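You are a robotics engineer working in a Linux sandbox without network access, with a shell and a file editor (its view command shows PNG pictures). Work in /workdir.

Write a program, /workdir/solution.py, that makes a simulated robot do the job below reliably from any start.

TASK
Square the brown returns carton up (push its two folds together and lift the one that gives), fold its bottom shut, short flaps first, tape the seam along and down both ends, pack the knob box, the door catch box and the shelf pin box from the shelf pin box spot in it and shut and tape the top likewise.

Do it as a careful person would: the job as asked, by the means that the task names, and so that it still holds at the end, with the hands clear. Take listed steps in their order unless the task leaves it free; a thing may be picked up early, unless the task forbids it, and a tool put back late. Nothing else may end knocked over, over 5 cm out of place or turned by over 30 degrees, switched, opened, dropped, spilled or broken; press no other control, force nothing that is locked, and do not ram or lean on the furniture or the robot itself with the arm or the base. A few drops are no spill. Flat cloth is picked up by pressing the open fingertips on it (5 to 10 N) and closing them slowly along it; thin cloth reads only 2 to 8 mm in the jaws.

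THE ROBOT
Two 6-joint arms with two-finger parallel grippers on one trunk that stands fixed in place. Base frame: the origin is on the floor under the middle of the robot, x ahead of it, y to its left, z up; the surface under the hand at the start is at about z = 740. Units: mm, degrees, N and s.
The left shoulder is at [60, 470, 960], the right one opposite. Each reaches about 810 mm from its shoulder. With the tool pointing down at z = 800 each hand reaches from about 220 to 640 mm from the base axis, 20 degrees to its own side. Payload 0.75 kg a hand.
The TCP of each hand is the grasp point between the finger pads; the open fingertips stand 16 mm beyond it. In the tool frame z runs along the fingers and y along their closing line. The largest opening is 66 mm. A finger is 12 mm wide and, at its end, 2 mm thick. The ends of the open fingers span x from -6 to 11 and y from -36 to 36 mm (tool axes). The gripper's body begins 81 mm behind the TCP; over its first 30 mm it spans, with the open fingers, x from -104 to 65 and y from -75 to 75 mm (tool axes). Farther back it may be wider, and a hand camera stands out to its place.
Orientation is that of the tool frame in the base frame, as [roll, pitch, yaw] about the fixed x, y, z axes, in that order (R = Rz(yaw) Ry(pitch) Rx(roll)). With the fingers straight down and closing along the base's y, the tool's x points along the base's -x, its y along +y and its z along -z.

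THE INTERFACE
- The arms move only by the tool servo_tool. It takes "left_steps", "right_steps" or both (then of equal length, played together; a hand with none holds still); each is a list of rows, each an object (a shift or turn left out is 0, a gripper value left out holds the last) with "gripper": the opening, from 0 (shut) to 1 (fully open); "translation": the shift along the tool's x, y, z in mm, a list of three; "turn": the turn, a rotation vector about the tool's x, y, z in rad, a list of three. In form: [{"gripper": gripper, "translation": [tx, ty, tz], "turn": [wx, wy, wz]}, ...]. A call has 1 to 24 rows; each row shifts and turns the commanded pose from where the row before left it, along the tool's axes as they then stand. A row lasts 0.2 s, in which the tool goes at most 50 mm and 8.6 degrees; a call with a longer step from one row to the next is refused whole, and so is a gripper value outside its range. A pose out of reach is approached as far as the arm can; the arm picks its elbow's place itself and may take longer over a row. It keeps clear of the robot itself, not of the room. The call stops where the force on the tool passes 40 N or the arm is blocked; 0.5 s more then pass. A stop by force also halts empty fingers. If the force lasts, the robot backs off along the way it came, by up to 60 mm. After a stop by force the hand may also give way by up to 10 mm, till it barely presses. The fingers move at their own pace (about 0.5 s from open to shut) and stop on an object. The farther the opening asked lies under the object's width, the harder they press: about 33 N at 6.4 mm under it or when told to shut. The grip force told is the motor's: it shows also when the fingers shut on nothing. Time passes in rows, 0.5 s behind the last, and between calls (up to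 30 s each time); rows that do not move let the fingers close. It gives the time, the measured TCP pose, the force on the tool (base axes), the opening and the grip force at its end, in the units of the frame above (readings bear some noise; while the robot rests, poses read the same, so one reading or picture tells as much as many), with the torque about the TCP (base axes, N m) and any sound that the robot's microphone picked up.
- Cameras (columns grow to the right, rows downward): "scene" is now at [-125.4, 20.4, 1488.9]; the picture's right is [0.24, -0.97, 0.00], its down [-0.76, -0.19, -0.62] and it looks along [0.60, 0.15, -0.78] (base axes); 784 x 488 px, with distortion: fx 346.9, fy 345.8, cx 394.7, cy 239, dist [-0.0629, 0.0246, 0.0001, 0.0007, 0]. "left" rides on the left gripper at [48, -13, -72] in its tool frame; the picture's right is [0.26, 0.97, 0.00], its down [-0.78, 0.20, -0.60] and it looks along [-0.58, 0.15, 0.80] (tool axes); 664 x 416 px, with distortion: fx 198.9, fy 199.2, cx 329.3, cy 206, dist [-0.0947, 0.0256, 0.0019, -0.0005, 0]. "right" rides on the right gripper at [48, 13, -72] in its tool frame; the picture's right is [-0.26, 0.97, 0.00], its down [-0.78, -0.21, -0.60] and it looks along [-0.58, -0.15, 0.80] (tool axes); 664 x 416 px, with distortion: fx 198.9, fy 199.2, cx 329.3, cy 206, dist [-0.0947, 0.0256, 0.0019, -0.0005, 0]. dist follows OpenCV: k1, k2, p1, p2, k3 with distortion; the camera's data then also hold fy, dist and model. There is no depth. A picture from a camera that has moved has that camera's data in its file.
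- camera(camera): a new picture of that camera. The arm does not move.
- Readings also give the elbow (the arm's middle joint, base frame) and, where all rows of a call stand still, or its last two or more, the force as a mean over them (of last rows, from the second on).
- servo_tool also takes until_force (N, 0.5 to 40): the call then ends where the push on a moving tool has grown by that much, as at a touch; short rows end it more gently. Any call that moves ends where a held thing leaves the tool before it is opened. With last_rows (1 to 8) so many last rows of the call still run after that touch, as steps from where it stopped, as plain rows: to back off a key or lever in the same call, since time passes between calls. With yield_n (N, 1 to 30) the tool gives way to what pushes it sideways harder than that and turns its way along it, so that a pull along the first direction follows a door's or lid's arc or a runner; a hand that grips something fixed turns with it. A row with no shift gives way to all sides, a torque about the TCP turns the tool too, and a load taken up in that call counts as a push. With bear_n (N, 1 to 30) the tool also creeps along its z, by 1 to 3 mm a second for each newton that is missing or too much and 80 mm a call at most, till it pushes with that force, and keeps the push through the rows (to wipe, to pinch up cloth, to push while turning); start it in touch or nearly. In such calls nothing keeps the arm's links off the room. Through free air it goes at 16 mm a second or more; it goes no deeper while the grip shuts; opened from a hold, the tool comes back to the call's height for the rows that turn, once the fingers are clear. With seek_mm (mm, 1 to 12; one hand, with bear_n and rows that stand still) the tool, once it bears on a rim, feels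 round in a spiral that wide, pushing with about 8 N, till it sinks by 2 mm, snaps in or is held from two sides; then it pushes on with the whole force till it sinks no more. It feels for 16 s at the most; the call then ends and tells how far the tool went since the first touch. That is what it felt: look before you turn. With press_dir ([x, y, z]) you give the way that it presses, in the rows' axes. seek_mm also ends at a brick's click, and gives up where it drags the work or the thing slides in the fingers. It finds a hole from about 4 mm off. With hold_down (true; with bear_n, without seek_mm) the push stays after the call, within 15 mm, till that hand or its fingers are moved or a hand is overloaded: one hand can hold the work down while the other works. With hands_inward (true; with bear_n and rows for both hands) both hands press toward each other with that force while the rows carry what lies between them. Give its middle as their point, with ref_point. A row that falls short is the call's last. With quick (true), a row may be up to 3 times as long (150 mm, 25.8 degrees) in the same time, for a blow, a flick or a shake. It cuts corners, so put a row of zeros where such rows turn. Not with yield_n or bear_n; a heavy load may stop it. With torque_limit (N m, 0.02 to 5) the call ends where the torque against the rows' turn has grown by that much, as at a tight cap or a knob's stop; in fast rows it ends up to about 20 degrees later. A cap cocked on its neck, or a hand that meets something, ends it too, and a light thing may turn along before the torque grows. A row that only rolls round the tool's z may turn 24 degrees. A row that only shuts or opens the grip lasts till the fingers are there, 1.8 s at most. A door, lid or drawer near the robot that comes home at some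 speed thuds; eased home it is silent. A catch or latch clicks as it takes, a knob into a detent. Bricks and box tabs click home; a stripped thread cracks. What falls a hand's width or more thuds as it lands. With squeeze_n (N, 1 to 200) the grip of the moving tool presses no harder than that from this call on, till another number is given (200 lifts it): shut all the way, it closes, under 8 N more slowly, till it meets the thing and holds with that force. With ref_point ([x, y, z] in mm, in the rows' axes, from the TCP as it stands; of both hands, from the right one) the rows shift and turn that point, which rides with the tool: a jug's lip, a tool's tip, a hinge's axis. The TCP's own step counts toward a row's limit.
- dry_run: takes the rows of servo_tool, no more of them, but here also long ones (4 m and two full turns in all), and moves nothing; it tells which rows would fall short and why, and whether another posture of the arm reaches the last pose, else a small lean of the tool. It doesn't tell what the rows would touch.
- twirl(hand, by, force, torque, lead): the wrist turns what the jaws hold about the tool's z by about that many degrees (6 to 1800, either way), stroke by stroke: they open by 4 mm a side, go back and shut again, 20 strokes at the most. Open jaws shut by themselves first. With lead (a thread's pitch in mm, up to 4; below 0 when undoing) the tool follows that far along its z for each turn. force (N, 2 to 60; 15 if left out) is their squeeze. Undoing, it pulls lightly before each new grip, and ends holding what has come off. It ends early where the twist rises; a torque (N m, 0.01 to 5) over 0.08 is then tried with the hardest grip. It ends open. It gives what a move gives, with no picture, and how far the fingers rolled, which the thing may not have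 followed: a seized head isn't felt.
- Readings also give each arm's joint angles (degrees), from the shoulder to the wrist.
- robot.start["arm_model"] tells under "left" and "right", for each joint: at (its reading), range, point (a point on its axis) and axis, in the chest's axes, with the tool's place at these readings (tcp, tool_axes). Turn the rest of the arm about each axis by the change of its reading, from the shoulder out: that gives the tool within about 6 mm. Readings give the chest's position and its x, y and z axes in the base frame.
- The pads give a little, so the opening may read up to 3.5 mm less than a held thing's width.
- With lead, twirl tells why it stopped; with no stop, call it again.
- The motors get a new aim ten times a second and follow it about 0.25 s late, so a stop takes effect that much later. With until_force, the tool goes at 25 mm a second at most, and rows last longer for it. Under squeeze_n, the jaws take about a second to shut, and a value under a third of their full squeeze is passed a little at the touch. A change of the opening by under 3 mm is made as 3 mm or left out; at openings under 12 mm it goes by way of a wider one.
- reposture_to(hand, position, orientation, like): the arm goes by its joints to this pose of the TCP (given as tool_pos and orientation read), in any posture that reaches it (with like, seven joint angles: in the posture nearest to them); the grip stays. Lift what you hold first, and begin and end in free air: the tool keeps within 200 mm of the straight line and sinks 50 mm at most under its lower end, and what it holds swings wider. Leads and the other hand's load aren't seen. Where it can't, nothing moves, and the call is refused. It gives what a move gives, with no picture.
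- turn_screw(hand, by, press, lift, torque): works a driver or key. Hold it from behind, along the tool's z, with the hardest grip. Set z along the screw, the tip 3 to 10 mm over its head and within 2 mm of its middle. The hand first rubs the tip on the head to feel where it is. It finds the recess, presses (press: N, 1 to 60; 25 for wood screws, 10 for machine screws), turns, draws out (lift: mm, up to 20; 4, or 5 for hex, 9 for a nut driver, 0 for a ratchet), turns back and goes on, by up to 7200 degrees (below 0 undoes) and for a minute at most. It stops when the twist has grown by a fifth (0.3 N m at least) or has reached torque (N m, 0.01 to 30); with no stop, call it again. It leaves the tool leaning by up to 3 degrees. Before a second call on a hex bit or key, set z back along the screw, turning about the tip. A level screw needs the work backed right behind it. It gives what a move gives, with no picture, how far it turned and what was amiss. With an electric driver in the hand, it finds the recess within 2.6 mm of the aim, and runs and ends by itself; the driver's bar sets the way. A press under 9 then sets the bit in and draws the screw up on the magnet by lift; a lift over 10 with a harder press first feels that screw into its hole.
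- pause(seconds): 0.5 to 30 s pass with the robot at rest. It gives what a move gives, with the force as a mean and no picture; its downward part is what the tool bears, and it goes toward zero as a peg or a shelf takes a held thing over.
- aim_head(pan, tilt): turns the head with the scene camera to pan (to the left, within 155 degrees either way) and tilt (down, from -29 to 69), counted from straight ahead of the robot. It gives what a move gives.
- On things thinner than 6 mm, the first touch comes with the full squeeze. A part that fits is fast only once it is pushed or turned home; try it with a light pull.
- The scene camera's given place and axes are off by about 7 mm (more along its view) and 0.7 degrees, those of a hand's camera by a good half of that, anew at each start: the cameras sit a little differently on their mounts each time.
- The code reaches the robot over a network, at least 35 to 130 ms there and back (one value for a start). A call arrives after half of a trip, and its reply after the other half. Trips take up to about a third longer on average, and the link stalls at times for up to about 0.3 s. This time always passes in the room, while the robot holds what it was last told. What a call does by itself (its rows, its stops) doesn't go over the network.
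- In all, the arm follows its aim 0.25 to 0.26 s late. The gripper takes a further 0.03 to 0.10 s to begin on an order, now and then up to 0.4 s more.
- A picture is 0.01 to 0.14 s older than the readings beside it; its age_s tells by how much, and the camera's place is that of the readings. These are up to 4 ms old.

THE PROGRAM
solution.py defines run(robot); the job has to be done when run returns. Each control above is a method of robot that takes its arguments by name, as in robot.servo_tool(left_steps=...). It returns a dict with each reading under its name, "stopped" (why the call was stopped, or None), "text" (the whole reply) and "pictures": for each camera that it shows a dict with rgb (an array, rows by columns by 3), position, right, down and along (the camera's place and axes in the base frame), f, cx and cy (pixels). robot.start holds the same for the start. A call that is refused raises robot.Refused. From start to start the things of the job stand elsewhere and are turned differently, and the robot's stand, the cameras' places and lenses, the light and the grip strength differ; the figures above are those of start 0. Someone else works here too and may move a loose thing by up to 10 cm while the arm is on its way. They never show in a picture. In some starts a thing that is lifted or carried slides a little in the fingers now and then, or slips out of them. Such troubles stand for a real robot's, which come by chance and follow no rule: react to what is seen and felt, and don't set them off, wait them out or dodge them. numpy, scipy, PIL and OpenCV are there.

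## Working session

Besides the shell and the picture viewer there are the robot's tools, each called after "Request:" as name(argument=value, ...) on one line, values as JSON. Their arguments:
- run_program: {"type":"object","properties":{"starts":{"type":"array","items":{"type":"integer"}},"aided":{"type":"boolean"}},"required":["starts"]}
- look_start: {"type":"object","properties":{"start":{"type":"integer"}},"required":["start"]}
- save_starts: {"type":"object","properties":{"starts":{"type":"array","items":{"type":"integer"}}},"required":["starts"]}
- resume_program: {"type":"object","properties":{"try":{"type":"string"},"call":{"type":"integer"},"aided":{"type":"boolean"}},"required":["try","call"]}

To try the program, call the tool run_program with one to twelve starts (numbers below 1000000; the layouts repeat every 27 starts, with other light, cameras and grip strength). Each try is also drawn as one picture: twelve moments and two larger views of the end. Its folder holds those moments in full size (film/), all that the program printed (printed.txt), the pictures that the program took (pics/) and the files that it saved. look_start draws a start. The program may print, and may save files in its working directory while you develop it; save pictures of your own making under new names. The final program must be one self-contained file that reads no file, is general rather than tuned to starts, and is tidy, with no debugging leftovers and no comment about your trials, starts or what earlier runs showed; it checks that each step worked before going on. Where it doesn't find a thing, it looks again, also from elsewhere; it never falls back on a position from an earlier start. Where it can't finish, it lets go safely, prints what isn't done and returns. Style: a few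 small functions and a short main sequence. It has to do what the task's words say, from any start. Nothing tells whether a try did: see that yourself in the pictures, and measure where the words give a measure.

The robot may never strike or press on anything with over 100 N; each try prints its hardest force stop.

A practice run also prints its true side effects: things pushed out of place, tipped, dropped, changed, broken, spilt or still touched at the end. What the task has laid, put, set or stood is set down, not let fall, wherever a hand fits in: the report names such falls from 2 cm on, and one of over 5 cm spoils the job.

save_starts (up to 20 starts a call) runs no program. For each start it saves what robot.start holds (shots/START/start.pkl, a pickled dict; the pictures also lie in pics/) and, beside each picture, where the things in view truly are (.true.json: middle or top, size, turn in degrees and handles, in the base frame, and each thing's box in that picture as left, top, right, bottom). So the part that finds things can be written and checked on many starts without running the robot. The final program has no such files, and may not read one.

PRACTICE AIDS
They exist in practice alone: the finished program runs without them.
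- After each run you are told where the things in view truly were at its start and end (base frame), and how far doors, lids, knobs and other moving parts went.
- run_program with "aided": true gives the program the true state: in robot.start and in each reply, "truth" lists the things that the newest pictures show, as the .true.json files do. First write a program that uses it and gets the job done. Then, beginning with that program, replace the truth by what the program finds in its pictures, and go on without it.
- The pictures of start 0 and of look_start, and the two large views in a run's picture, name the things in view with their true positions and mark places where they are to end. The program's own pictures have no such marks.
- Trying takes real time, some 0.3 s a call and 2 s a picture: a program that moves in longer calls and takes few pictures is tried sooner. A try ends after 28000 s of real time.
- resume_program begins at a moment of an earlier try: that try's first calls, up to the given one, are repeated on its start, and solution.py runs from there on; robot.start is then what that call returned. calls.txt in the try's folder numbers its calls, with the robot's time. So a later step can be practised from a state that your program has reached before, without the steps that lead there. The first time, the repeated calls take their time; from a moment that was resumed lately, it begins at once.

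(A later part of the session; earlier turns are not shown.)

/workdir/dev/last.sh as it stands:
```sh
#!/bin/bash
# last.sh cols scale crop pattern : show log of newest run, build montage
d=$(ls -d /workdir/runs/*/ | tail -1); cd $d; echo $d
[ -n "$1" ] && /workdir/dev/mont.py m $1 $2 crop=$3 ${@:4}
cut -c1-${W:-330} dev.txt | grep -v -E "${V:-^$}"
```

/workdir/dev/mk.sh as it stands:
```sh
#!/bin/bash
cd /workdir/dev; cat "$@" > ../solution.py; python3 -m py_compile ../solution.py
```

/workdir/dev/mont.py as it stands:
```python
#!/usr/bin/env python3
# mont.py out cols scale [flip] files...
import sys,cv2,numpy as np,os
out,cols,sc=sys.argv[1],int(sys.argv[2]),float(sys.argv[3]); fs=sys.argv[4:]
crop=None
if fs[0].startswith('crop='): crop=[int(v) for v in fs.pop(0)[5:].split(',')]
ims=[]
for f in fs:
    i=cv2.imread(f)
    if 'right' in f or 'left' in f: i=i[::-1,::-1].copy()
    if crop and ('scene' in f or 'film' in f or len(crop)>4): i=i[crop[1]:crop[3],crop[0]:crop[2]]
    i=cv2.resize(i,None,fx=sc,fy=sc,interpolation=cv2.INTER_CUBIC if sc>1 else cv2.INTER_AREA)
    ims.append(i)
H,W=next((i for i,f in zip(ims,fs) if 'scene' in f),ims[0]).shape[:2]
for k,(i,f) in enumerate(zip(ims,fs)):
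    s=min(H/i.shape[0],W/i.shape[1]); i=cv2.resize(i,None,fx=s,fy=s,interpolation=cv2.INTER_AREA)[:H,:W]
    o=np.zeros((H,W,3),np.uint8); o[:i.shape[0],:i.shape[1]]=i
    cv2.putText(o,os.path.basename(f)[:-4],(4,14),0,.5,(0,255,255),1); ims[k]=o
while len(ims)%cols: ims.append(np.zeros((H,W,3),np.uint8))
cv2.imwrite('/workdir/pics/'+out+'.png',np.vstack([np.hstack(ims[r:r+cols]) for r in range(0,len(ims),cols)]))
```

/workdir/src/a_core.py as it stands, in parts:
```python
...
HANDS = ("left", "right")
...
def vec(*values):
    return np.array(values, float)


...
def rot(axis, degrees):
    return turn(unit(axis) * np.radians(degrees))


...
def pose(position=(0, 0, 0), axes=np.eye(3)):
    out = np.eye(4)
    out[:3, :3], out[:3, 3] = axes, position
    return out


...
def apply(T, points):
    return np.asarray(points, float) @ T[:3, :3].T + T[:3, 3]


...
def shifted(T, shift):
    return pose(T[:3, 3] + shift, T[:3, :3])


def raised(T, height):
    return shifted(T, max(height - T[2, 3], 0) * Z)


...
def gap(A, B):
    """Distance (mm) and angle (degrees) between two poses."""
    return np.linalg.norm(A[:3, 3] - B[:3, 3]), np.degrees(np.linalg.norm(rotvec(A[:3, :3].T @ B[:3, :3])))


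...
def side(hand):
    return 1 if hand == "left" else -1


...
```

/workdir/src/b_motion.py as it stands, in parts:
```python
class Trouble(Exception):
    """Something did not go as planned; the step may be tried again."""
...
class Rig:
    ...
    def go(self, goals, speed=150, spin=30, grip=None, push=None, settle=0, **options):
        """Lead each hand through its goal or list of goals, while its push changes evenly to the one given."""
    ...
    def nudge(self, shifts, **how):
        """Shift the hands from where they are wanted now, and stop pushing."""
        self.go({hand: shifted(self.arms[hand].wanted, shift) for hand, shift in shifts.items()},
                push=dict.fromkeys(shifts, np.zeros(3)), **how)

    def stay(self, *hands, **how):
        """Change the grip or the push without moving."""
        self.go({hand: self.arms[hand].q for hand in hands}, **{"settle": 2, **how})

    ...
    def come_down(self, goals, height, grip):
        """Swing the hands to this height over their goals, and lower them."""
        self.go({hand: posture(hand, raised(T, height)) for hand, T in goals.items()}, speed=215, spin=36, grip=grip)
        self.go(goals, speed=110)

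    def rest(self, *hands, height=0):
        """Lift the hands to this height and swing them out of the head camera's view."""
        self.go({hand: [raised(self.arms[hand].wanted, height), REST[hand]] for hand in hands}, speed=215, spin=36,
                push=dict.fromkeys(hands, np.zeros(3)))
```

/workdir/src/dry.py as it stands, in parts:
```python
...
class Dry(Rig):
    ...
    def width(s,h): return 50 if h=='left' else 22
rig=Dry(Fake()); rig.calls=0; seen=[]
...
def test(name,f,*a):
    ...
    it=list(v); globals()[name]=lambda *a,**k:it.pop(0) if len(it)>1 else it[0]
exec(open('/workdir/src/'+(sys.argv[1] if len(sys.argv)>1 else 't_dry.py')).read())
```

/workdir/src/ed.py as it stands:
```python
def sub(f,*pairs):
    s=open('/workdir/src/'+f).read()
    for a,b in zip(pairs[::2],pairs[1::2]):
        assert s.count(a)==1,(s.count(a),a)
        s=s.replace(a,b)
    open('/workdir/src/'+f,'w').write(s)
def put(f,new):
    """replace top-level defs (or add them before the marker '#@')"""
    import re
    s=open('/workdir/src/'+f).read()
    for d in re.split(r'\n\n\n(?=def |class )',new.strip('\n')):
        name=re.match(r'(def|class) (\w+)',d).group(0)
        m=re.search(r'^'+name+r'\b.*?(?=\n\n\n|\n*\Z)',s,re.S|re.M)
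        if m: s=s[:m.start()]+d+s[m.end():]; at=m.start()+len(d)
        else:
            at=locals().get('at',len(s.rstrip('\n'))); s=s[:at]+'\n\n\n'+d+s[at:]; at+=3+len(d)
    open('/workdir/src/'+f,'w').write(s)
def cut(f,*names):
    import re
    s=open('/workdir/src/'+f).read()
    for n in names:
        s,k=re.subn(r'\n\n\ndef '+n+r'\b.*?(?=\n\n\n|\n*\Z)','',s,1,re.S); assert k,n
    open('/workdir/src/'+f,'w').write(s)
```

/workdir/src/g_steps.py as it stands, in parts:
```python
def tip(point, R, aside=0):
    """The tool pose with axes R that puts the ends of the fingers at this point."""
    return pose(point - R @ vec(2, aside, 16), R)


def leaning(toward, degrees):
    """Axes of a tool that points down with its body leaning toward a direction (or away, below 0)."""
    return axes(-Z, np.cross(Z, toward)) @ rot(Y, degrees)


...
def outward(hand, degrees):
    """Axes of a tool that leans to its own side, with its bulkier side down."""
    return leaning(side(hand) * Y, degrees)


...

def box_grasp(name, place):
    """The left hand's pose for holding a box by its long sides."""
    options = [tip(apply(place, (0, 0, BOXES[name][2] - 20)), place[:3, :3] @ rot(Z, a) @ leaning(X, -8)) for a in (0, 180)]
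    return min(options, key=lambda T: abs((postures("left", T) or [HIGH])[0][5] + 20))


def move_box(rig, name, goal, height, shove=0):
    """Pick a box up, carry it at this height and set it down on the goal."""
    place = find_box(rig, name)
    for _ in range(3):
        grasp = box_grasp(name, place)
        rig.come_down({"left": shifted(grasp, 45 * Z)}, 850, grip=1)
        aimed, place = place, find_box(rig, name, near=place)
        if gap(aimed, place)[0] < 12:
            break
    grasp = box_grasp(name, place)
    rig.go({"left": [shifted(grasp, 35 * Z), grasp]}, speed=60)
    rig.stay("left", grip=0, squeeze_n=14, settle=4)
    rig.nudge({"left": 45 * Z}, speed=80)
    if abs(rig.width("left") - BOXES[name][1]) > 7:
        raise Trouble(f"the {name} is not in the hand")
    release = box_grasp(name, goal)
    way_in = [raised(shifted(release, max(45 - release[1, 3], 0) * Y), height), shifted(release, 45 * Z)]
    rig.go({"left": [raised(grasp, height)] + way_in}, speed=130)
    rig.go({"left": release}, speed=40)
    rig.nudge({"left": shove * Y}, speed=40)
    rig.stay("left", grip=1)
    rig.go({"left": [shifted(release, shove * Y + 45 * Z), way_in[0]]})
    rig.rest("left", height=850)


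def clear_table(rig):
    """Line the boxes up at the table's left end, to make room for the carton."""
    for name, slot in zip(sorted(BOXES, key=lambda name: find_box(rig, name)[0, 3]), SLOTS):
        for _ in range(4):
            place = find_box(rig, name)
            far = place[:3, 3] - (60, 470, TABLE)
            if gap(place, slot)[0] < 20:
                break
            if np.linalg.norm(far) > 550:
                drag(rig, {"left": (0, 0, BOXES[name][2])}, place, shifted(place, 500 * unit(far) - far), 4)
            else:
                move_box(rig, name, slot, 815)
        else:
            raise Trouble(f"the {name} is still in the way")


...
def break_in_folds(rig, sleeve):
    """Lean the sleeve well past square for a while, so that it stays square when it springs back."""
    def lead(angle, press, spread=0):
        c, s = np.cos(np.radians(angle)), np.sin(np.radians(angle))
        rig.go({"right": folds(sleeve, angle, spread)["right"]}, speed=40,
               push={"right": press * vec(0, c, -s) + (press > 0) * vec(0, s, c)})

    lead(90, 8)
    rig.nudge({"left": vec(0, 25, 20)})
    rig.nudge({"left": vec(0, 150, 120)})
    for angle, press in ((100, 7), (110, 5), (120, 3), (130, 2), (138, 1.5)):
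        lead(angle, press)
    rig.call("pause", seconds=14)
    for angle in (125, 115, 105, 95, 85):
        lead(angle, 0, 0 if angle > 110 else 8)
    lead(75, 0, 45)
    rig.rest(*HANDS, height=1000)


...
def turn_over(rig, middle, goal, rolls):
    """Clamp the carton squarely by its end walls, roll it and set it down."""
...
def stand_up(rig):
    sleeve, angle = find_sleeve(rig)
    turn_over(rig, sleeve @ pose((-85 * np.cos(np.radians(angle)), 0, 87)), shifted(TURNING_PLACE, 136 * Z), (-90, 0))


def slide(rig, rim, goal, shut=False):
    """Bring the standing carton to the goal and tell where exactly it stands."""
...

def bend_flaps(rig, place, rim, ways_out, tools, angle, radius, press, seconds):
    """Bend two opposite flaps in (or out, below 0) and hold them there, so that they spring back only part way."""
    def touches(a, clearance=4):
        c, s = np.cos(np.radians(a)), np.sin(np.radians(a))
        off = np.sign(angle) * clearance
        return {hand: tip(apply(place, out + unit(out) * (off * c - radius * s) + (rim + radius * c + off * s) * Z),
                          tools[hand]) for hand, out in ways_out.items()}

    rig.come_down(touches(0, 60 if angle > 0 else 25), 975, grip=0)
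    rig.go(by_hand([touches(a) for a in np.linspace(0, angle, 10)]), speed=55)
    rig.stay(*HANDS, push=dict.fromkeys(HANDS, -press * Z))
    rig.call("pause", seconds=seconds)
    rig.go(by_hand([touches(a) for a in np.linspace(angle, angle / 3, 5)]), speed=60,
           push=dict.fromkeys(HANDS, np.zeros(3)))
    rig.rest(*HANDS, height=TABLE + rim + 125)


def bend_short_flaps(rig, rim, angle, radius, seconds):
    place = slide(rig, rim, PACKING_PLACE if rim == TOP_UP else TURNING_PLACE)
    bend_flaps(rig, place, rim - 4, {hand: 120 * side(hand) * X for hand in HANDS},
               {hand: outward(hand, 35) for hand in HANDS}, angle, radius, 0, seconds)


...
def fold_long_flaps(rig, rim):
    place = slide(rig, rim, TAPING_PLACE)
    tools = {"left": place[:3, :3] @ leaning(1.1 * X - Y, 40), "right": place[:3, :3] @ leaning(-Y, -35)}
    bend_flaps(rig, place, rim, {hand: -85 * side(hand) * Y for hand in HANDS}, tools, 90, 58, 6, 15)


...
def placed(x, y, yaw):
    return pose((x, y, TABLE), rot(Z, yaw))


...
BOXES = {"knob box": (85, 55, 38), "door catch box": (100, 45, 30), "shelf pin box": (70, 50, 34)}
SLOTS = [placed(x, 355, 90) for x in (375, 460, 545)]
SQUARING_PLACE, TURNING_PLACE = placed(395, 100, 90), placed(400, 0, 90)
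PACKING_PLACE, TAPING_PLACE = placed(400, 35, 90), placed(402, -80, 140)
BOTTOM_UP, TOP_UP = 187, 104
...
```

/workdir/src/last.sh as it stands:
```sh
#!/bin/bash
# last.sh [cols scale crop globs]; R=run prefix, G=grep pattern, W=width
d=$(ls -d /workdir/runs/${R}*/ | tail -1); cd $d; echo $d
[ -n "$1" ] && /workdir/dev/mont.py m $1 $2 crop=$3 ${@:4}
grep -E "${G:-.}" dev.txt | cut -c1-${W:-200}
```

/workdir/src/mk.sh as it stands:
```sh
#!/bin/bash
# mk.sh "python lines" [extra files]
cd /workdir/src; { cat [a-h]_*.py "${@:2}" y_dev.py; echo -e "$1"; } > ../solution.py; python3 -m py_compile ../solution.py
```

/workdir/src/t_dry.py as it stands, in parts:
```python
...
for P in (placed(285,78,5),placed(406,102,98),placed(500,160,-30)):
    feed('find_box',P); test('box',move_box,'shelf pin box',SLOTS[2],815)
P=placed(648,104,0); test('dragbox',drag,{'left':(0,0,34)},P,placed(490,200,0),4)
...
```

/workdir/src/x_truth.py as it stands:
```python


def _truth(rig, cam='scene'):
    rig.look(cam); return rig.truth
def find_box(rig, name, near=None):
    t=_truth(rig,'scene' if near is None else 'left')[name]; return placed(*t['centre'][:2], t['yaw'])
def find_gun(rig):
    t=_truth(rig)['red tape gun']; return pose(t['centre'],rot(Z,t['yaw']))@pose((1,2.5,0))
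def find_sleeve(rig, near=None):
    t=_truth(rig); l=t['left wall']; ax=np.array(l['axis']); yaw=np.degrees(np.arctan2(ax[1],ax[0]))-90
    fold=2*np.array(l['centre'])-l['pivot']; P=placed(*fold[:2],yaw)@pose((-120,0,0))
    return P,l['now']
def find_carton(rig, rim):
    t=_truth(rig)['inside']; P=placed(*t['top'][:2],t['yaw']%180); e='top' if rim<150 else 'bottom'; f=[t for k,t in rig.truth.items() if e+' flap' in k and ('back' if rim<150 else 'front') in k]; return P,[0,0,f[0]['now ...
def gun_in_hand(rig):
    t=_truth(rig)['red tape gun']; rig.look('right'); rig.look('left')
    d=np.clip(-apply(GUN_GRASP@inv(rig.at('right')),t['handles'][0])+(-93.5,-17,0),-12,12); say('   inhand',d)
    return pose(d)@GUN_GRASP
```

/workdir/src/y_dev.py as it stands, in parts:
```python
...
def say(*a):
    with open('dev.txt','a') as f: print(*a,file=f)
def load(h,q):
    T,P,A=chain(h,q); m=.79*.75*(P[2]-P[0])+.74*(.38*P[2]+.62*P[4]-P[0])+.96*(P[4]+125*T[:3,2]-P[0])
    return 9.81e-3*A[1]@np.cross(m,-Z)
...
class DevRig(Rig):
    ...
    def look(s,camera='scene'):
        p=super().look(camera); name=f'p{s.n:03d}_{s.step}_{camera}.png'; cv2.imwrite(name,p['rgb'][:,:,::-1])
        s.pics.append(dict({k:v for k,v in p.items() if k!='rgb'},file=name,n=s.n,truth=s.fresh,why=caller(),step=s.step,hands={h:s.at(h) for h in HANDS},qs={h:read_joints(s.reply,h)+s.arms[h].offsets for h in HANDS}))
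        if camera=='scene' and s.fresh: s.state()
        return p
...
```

```bash
cd /workdir/src && cat > z1.py <<'E'


def crease(rig):
    for a,t in ((125,30),(125,30),(125,1),(131,1),(131,10),(131,30),(138,1),(138,10)):
        bend_short_flaps(rig,BOTTOM_UP,a,40,t); rig.look(); say('RES',a,t,rig.truth['left bottom flap']['now'])
E
./mk.sh "RESUME=('043','long1')\ndef PLAN(): return [('long1',crease)]" x_truth.py z1.py; python3 - <<'E'
import pickle
for p in pickle.load(open('/workdir/runs/043_start25/pics.pkl','rb')):
    t=p['truth']
    if p['n']>70: print(p['n'],[t[k]['now'] for k in t if 'wall' in k],end=' ')
E
```

```text
74 [2.0, 178.0] 76 [12.0, 168.0] 99 [85.8] 100 [85.8] 110 [90.3] 118 [90.2] 130 [] 141 [87.7] 142 [87.7] 
```

Request:
resume_program(try="043_start25", call=117, aided=true)

```text
start 25: the program ran to its end; ended at 450 s after 73 calls; force stops 0; side effects: none; picture: runs/045_start25/film.png
truly, at the start (base frame, mm): knob box middle [308.0, 162.0, 759.0], turned 34.0 degrees; brown returns carton inside top [365.0, -105.0, 828.0], turned -90.0 degrees; door catch box middle [406.0, 102.0, 755.0], turned 98.0 degrees; shelf pin box middle [520.0, 120.0, 757.0], turned -81.0 degrees; brown returns carton back wall middle [410.0, -275.0, 752.0], turned to 178.0 degrees (shut 90.0, open 0.0); brown returns carton back bottom flap middle [316.0, -275.0, 752.0], turned to 0.0 degrees (shut 90.0, open 0.0); brown returns carton back top flap middle [504.0, -275.0, 752.0], turned to 0.0 degrees (shut 90.0, open 0.0); brown returns carton left wall middle [410.0, -70.0, 749.0], turned to 2.0 degrees (shut 90.0, open 0.0); brown returns carton front bottom flap middle [316.0, -105.0, 742.0], turned to 0.0 degrees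 (shut 90.0, open 0.0); brown returns carton front top flap middle [504.0, -105.0, 742.0], turned to 0.0 degrees (shut 90.0, open 0.0); brown returns carton left bottom flap middle [320.0, -70.0, 749.0], turned to 0.0 degrees (shut 90.0, open 0.0); brown returns carton left top flap middle [500.0, -70.0, 749.0], turned to 0.0 degrees (shut 90.0, open 0.0); red tape gun middle [420.0, -550.0, 769.0], turned 10.0 degrees; carton leaflet middle [780.0, -190.0, 873.0], turned -90.0 degrees
truly, at the end (base frame, mm): brown returns carton middle [309.0, -2.0, 876.0], turned -90.0 degrees; knob box middle [369.0, 362.0, 759.0], turned 90.0 degrees; brown returns carton inside top [396.0, -2.0, 921.0], turned -90.0 degrees; door catch box middle [453.0, 356.0, 755.0], turned 90.0 degrees; shelf pin box middle [537.0, 355.0, 757.0], turned -90.0 degrees; red tape gun middle [420.0, -550.0, 769.0], turned 10.0 degrees; brown returns carton left wall middle [396.0, 119.0, 876.0], turned to 89.5 degrees (shut 90.0, open 0.0); brown returns carton left bottom flap middle [396.0, 78.0, 934.0], turned to 75.7 degrees (shut 90.0, open 0.0)
truly, parts that move: brown returns carton back wall turns from 90 (shut) to 0 (open) degrees: 178 at the start, 89.8 to 178 on the way, 90.5 at the end; brown returns carton back bottom flap turns from 90 (shut) to 0 (open) degrees: 0 at the start, 0 to 0 on the way, 0 at the end; brown returns carton back top flap turns from 90 (shut) to 0 (open) degrees: 0 at the start, -0.5 to 0.9 on the way, 0.3 at the end; brown returns carton left wall turns from 90 (shut) to 0 (open) degrees: 2 at the start, 2 to 90.2 on the way, 89.5 at the end; brown returns carton front bottom flap turns from 90 (shut) to 0 (open) degrees: 0 at the start, 0 to 0.1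 on the way, 0.1 at the end; brown returns carton front top flap turns from 90 (shut) to 0 (open) degrees: 0 at the start, 0 to 2.6 on the way, 1.8 at the end; brown returns carton left bottom flap turns from 90 (shut) to 0 (open) degrees: 0 at the start, 0 to 125.1 on the way, 75.7 at the end; brown returns carton left top flap turns from 90 (shut) to 0 (open) degrees: 0 at the start, 0 to 0 on the way, -0 at the end
```

```bash
cd /workdir/src; W=100 G='RES|!!|EXC|flaps.stay l' ./last.sh
```

```text
/workdir/runs/045_start25/
#122 t213 bend_flaps.stay l p[401 92 918] e[1 -3 3] a1 F[2 -3 6] g0.0 q[38 21 97 40 47 100] L7.8
RES 125 30 75.7
#131 t260 bend_flaps.stay l p[400 93 919] e[1 -2 4] a1 F[1 -3 6] g0.0 q[38 21 97 40 47 100] L7.7
RES 125 30 75.7
#140 t306 bend_flaps.stay l p[398 91 918] e[0 -4 3] a1 F[2 -3 6] g0.0 q[38 21 97 40 47 101] L7.7
RES 125 1 75.7
#149 t324 bend_flaps.stay l p[398 93 917] e[1 -4 5] a1 F[2 -4 10] g0.0 q[38 21 98 41 46 100] L7.7
RES 131 1 75.7
#158 t342 bend_flaps.stay l p[401 93 917] e[3 -4 5] a1 F[2 -3 10] g0.0 q[38 21 98 40 46 100] L7.7
RES 131 10 75.7
#167 t369 bend_flaps.stay l p[399 92 917] e[2 -5 5] a1 F[2 -3 10] g0.0 q[38 21 98 40 46 100] L7.7
RES 131 30 75.7
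#176 t415 bend_flaps.stay l p[398 93 916] e[2 -7 9] a2 F[5 -8 14] g0.0 q[38 21 98 42 46 99] L7.7
RES 138 1 75.7
#185 t433 bend_flaps.stay l p[399 92 917] e[2 -8 9] a2 F[6 -8 15] g0.0 q[38 21 98 41 46 99] L7.7
RES 138 10 75.7
```

```bash
cd /workdir/src && python3 - <<'E'
from ed import *
put('g_steps.py','''
def box_grasp(name, place):
    """The left hand's pose for holding a box by its long sides, leaning a little toward the shoulder."""
    away = place[:3, 0] * np.sign(place[:3, 0] @ (place[:3, 3] - (60, 470, 0)))
    return tip(apply(place, (0, 0, BOXES[name][2] - 18)), leaning(away, -12))


def pick_box(rig, name):
    place = find_box(rig, name)
    for _ in range(3):
        grasp = box_grasp(name, place)
        rig.come_down({"left": shifted(grasp, 45 * Z)}, 850, grip=1)
        aimed, place = place, find_box(rig, name, near=place)
        if gap(aimed, place)[0] < 12:
            break
    grasp = box_grasp(name, place)
    rig.go({"left": [shifted(grasp, 35 * Z), grasp]}, speed=60)
    rig.stay("left", grip=0, squeeze_n=14, settle=4)
    rig.nudge({"left": 45 * Z}, speed=80)
    if abs(rig.width("left") - BOXES[name][1]) > 7:
        raise Trouble(f"the {name} is not in the hand")


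def set_box(rig, name, goal, height):
    """Carry the held box at this height, set it down on the goal and lift the fingers clear of it."""
    release = box_grasp(name, goal)
    rig.go({"left": [raised(rig.arms["left"].wanted, height), raised(release, height)]}, speed=130, settle=2)
    rig.go({"left": shifted(release, 15 * Z)}, speed=90)
    rig.go({"left": release}, speed=30)
    rig.stay("left", grip=(BOXES[name][1] + 6) / 66)
    rig.nudge({"left": 35 * Z}, speed=60)


def fold_short_flaps(rig, rim):
    bend_flaps(rig, slide(rig, rim, TURNING_PLACE), rim - 4, {hand: 122 * side(hand) * X for hand in HANDS},
               {hand: outward(hand, 10) for hand in HANDS}, 148, 40, 0)


def splay_flaps(rig):
    """Bend the long top flaps a little outward, so that the hand finds its way between them."""
    bend_flaps(rig, slide(rig, TOP_UP, TURNING_PLACE), TOP_UP, {hand: -87 * side(hand) * Y for hand in HANDS},
               {hand: outward(hand, 35) for hand in HANDS}, -68, 60, 0)


def turn_top_up(rig):
    middle = shifted(slide(rig, BOTTOM_UP, TURNING_PLACE, shut=True), 113 * Z)
    turn_over(rig, middle, shifted(TURNING_PLACE, (BOTTOM_UP + 2 - 113) * Z), (0, -180))


def push_aside(rig, name, place, way):
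    """Sweep a box from the carton's middle to one long wall, swinging the fingers about the gripper's body."""
    def finger(across, height):
        R = rot(X, np.degrees(np.arcsin(0.8 * way * across / 97))) @ leaning(-X, -12)
        return place @ tip(vec(0, way * across, height), R)

    start, end = 6 - BOXES[name][1] / 2 - 15, 85 - BOXES[name][1] - 3
    rig.go({"left": finger(start, 62)}, grip=0, settle=2)
    rig.go({"left": [finger(start, 25), finger(0, 25), finger(end, 25), finger(end - 10, 25), finger(0, 62)]}, speed=45)


def pack(rig):
    for name, way in zip(BOXES, (-1, 1, 0)):
        place = slide(rig, TOP_UP, TURNING_PLACE)
        pick_box(rig, name)
        set_box(rig, name, place @ pose((0, 6 * way or 5, 10)), 970)
        if way:
            push_aside(rig, name, place, way)
        rig.rest("left", height=970)
''')
cut('g_steps.py','move_box','bend_short_flaps')
sub('g_steps.py','''                move_box(rig, name, slot, 815)
''','''                pick_box(rig, name)
                set_box(rig, name, slot, 0)
                rig.rest("left", height=850)
''','radius, press, seconds)','radius, press)','seconds=seconds','seconds=3','90, 58, 6, 15)','90, 58, 6)','{hand: -85 * side(hand) * Y for hand in HANDS}, tools','{hand: -87 * side(hand) * Y for hand in HANDS}, tools',
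'placed(400, 0, 90)\nPACKING_PLACE, TAPING_PLACE = placed(400, 35, 90), ','placed(400, 10, 90)\nTAPING_PLACE = ','seconds=14','seconds=3','(138, 1.5)','(142, 1.5)')
s=open('t_dry.py').read().replace("PACKING_PLACE","TURNING_PLACE").replace("test('box',move_box,'shelf pin box',SLOTS[2],815)","test('box',pick_box,'shelf pin box'); test('box',set_box,'shelf pin box',SLOTS[2],0); rig.rest('left',height=850)"); open('t_dry.py','w').write(s)
E
./mk.sh "RESUME=('043','long1')\nSTEPS[3]=('long1',)+STEPS[3][1:]; STEPS[4]=('long1b',)+STEPS[4][1:]" x_truth.py && ./dry.py | grep -v -E ': $|drag'
```

```text
square c28: low 757.6 (l open_sleeve) 
stand c9: low 759.7 (l come_down) 
tape c44: room 9.6 (r take_gun) q5 3.5 (r take_gun) leaflet 652.7 (r roll) 
tape c44: room 9.6 (r take_gun) q5 3.5 (r take_gun) jump 14.3 (l tape_seam) leaflet 652.7 (r roll) platf 861.4 (r roll) 
flip c10: low 748.8 (r turn_over) 
splay c7: load 11.0 (l bend_flaps) room 11.6 (l bend_flaps) 
pack c37: load 10.1 (l push_aside) 
```

Request:
resume_program(try="043_start25", call=117, aided=true)

```text
start 25: the program ran to its end; ended at 510 s after 138 calls; force stops 0; side effects: none; picture: runs/046_start25/film.png
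truly, at the start (base frame, mm): knob box middle [308.0, 162.0, 759.0], turned 34.0 degrees; brown returns carton inside top [365.0, -105.0, 828.0], turned -90.0 degrees; door catch box middle [406.0, 102.0, 755.0], turned 98.0 degrees; shelf pin box middle [520.0, 120.0, 757.0], turned -81.0 degrees; brown returns carton back wall middle [410.0, -275.0, 752.0], turned to 178.0 degrees (shut 90.0, open 0.0); brown returns carton back bottom flap middle [316.0, -275.0, 752.0], turned to 0.0 degrees (shut 90.0, open 0.0); brown returns carton back top flap middle [504.0, -275.0, 752.0], turned to 0.0 degrees (shut 90.0, open 0.0); brown returns carton left wall middle [410.0, -70.0, 749.0], turned to 2.0 degrees (shut 90.0, open 0.0); brown returns carton front bottom flap middle [316.0, -105.0, 742.0], turned to 0.0 degrees (shut 90.0, open 0.0); brown returns carton front top flap middle [504.0, -105.0, 742.0], turned to 0.0 degrees (shut 90.0, open 0.0); brown returns carton left bottom flap middle [320.0, -70.0, 749.0], turned to 0.0 degrees (shut 90.0, open 0.0); brown returns carton left top flap middle [500.0, -70.0, 749.0], turned to 0.0 degrees (shut 90.0, open 0.0); red tape gun middle [420.0, -550.0, 769.0], turned 10.0 degrees; carton leaflet middle [780.0, -190.0, 873.0], turned -90.0 degrees
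truly, at the end (base frame, mm): brown returns carton middle [526.0, 32.0, 792.0], turned -83.0 degrees; knob box middle [369.0, 362.0, 759.0], turned 90.0 degrees; door catch box middle [453.0, 356.0, 755.0], turned 90.0 degrees; shelf pin box middle [537.0, 355.0, 757.0], turned -90.0 degrees; red tape gun middle [429.0, -544.0, 769.0], turned 10.0 degrees; brown returns carton left top flap middle [424.0, 142.0, 882.0], turned to -0.0 degrees (shut 90.0, open 0.0); brown returns carton left wall middle [424.0, 142.0, 792.0], turned to 89.5 degrees (shut 90.0, open 0.0)
truly, parts that move: brown returns carton back wall turns from 90 (shut) to 0 (open) degrees: 178 at the start, 89.8 to 178 on the way, 90.5 at the end; brown returns carton back bottom flap turns from 90 (shut) to 0 (open) degrees: 0 at the start, 0 to 90.3 on the way, 90.2 at the end; brown returns carton back top flap turns from 90 (shut) to 0 (open) degrees: 0 at the start, -0.6 to 1.7 on the way, 1.5 at the end; brown returns carton left wall turns from 90 (shut) to 0 (open) degrees: 2 at the start, 2 to 90.2 on the way, 89.5 at the end; brown returns carton front bottom flap turns from 90 (shut) to 0 (open) degrees: 0 at the start, 0 to 90.3 on the way, 90.2 at the end; brown returns carton front top flap turns from 90 (shut) to 0 (open) degrees: 0 at the start, -1.3 to 2.3 on the way, -0.2 at the end; brown returns carton left bottom flap turns from 90 (shut) to 0 (open) degrees: 0 at the start, 0 to 143.1 on the way, 89.9 at the end; brown returns carton left top flap turns from 90 (shut) to 0 (open) degrees: 0 at the start, 0 to 0 on the way, -0 at the end
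EXC
```

```bash
cd /workdir/src; W=110 G='==|  T |!!|EXC|\.roll |inhand' ./last.sh | sed 's/tape_seam.roll r//; s/ q\[.*//'
```

```text
/workdir/runs/046_start25/
== long1 at call 117 cpu 0
   T 118 ins[400,-1,921]-90/ lb=75
== long1b at call 125 cpu 0
   T 126 lb=86
   T 136 ins[404,-82,921]-40/
== tape1 at call 143 cpu 1
   T 144 ins[406,-84,921]-42/
   T 149 ins[408,-82,921]-42/ th90 bb=90 fb=90 lb=90 rb=90 bt=1 ft=0 lt=-0 rt=0
   T 158 red[602,-511,1269]81/103 ft=-0
   T 160 ins[408,-81,921]-42/ red[617,-268,1065]137/91
   inhand [-1.  -3.5 -0.2]
#163 t302  p[628 -291 1078] e[0 1 3] a1 F[0 0 -1] g21.8
#164 t305  p[639 -302 970] e[0 0 3] a1 F[-10 0 -1] g21.8
#165 t306  p[623 -282 964] e[-5 10 -3] a3 F[18 -5 -9] g22.6
#166 t309  p[622 -275 1027] e[-6 16 0] a4 F[4 -2 -10] g22.9
    !! 166  {'heard': 'rip, rip'}
#167 t312  p[586 -248 1093] e[-3 9 -3] a1 F[11 2 -7] g22.0
#168 t316  p[504 -179 1132] e[3 -1 -4] a1 F[10 3 -5] g21.8
#169 t316  p[502 -179 1130] e[2 -2 -3] a2 F[10 1 2] g21.8
    !! 169  {'heard': 'rip'}
#170 t319  p[455 -135 1126] e[3 -3 -7] a4 F[13 2 -3] g24.9
#175 t331  p[336 -29 1126] e[-4 4 -2] a1 F[-1 -8 1] g23.8
    !! 175  {'heard': 'snap, rip'}
#176 t334  p[237 59 1099] e[-6 4 -7] a1 F[1 -8 -1] g23.2
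    !! 176  {'heard': 'rip'}
#178 t338  p[210 86 1082] e[0 1 -1] a1 F[2 -10 -1] g22.3
#179 t339  p[214 90 1066] e[15 -4 9] a3 F[-1 -9 4] g22.3
    !! 179  {'heard': 'snap, rip'}
#180 t342  p[213 92 1012] e[15 -3 8] a6 F[-2 3 8] g27.0
    !! 180  {'heard': 'rip, rip'}
#181 t343  p[217 80 1051] e[0 2 16] a6 F[0 9 3] g27.8
    !! 181  {'heard': 'rip'}
#182 t346  p[180 113 1079] e[0 2 17] a5 F[2 -9 6] g27.8
    !! 182  {'heard': 'rip, rip'}
#183 t347  p[191 105 1170] e[0 3 -4] a1 F[0 2 -9] g21.8
    !! 187  {'heard': 'snap'}
== flip at call 193 cpu 1
   T 194 ins[323,-2,921]-40/ red[429,-544,769]10/0
   T 201 ins[392,0,921]-83/ th90 lb=90
   T 208 ins[395,8,921]-87/ lt=-0
== splay at call 218 cpu 2
EXC Trouble('the carton does not stay where it is put') [('run', 763), ('DO', 769), ('splay_flaps', 533), ('sl
```

```bash
cd /workdir; ls; ls src; wc -l src/*; cat src/mk.sh src/last.sh src/dry.py src/ed.py
```

```text
__pycache__
dev
pics
runs
shots
solution.py
src
start0
a_core.py
b_motion.py
c_cam.py
dry.py
ed.py
g_steps.py
last.sh
mk.sh
t1.py
t_dry.py
x_truth.py
y_dev.py
z1.py
  130 src/a_core.py
  151 src/b_motion.py
   39 src/c_cam.py
   35 src/dry.py
   23 src/ed.py
  361 src/g_steps.py
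    5 src/last.sh
    3 src/mk.sh
    1 src/t1.py
   12 src/t_dry.py
   18 src/x_truth.py
   77 src/y_dev.py
    5 src/z1.py
  860 total
#!/bin/bash
# mk.sh "python lines" [extra files]
cd /workdir/src; { cat [a-h]_*.py "${@:2}" y_dev.py; echo -e "$1"; } > ../solution.py; python3 -m py_compile ../solution.py
#!/bin/bash
# last.sh [cols scale crop globs]; R=run prefix, G=grep pattern, W=width
d=$(ls -d /workdir/runs/${R}*/ | tail -1); cd $d; echo $d
[ -n "$1" ] && /workdir/dev/mont.py m $1 $2 crop=$3 ${@:4}
grep -E "${G:-.}" dev.txt | cut -c1-${W:-200}
#!/usr/bin/env python3
# nominal kinematic play-through of the steps: reach, load, clearances
import sys,os,pickle,glob
os.makedirs('/tmp/dry',exist_ok=True); os.chdir('/tmp/dry')
for f in glob.glob('*'): os.remove(f)
exec(compile(open('/workdir/solution.py').read(),'/workdir/solution.py','exec'))
BODY=np.array([(2,0,16),(0,75,-81),(0,-75,-81),(-104,21,-96),(-104,-21,-96),(65,0,-72),(0,0,-200)],float)
class Fake:
    class Refused(Exception): pass
    start=pickle.load(open('/workdir/shots/25/start.pkl','rb'))
class Dry(Rig):
    def call(s,name,**k): s.calls+=1; return {'stopped':None}
    def at(s,h): return s.arms[h].wanted
    def width(s,h): return 50 if h=='left' else 22
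rig=Dry(Fake()); rig.calls=0; seen=[]
row=Arm.steer
def spy(s,q,push):
    jump=np.abs(q-s.q).max(); r=row(s,q,push); B=apply(s.wanted,BODY); w=caller()
    seen.append((s.hand,w,load(s.hand,q),-room(q),-abs(q[4]),jump,-B[1:,2].min(),max([b[0] for b in B if b[2]<1040 and -450<b[1]<50]+[0]),-min([b[2] for b in B if b[0]<180]+[999])))
    return r
def caller(): return [f.name for f in traceback.extract_stack() if f.name not in('spy','go','caller','<listcomp>')][-1]
Arm.steer=spy
def test(name,f,*a):
    seen.clear(); n=rig.calls
    try: f(rig,*a)
    except Trouble as e: print('  TROUBLE',e,[x.name for x in traceback.extract_tb(e.__traceback__)]); [rig.arms[h].steer(REST[h],0*Z) for h in HANDS]
    o=f'{name} c{rig.calls-n}: '
    for i,(k,lim) in enumerate((('load',10),('room',-12),('q5',-12),('jump',14),('low',-770),('leaflet',620),('platf',-880)),2):
        if not seen: break
        b=max(seen,key=lambda s:s[i])
        if b[i]>lim: o+=f'{k} {abs(b[i]):.1f} ({b[0][0]} {b[1]}) '
    print(o)
def feed(name,*v):
    it=list(v); globals()[name]=lambda *a,**k:it.pop(0) if len(it)>1 else it[0]
exec(open('/workdir/src/'+(sys.argv[1] if len(sys.argv)>1 else 't_dry.py')).read())
def sub(f,*pairs):
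    s=open('/workdir/src/'+f).read()
    for a,b in zip(pairs[::2],pairs[1::2]):
        assert s.count(a)==1,(s.count(a),a)
        s=s.replace(a,b)
    open('/workdir/src/'+f,'w').write(s)
def put(f,new):
    """replace top-level defs (or add them before the marker '#@')"""
    import re
    s=open('/workdir/src/'+f).read()
    for d in re.split(r'\n\n\n(?=def |class )',new.strip('\n')):
        name=re.match(r'(def|class) (\w+)',d).group(0)
        m=re.search(r'^'+name+r'\b.*?(?=\n\n\n|\n*\Z)',s,re.S|re.M)
        if m: s=s[:m.start()]+d+s[m.end():]; at=m.start()+len(d)
        else:
            at=locals().get('at',len(s.rstrip('\n'))); s=s[:at]+'\n\n\n'+d+s[at:]; at+=3+len(d)
    open('/workdir/src/'+f,'w').write(s)
def cut(f,*names):
    import re
    s=open('/workdir/src/'+f).read()
    for n in names:
        s,k=re.subn(r'\n\n\ndef '+n+r'\b.*?(?=\n\n\n|\n*\Z)','',s,1,re.S); assert k,n
    open('/workdir/src/'+f,'w').write(s)
```

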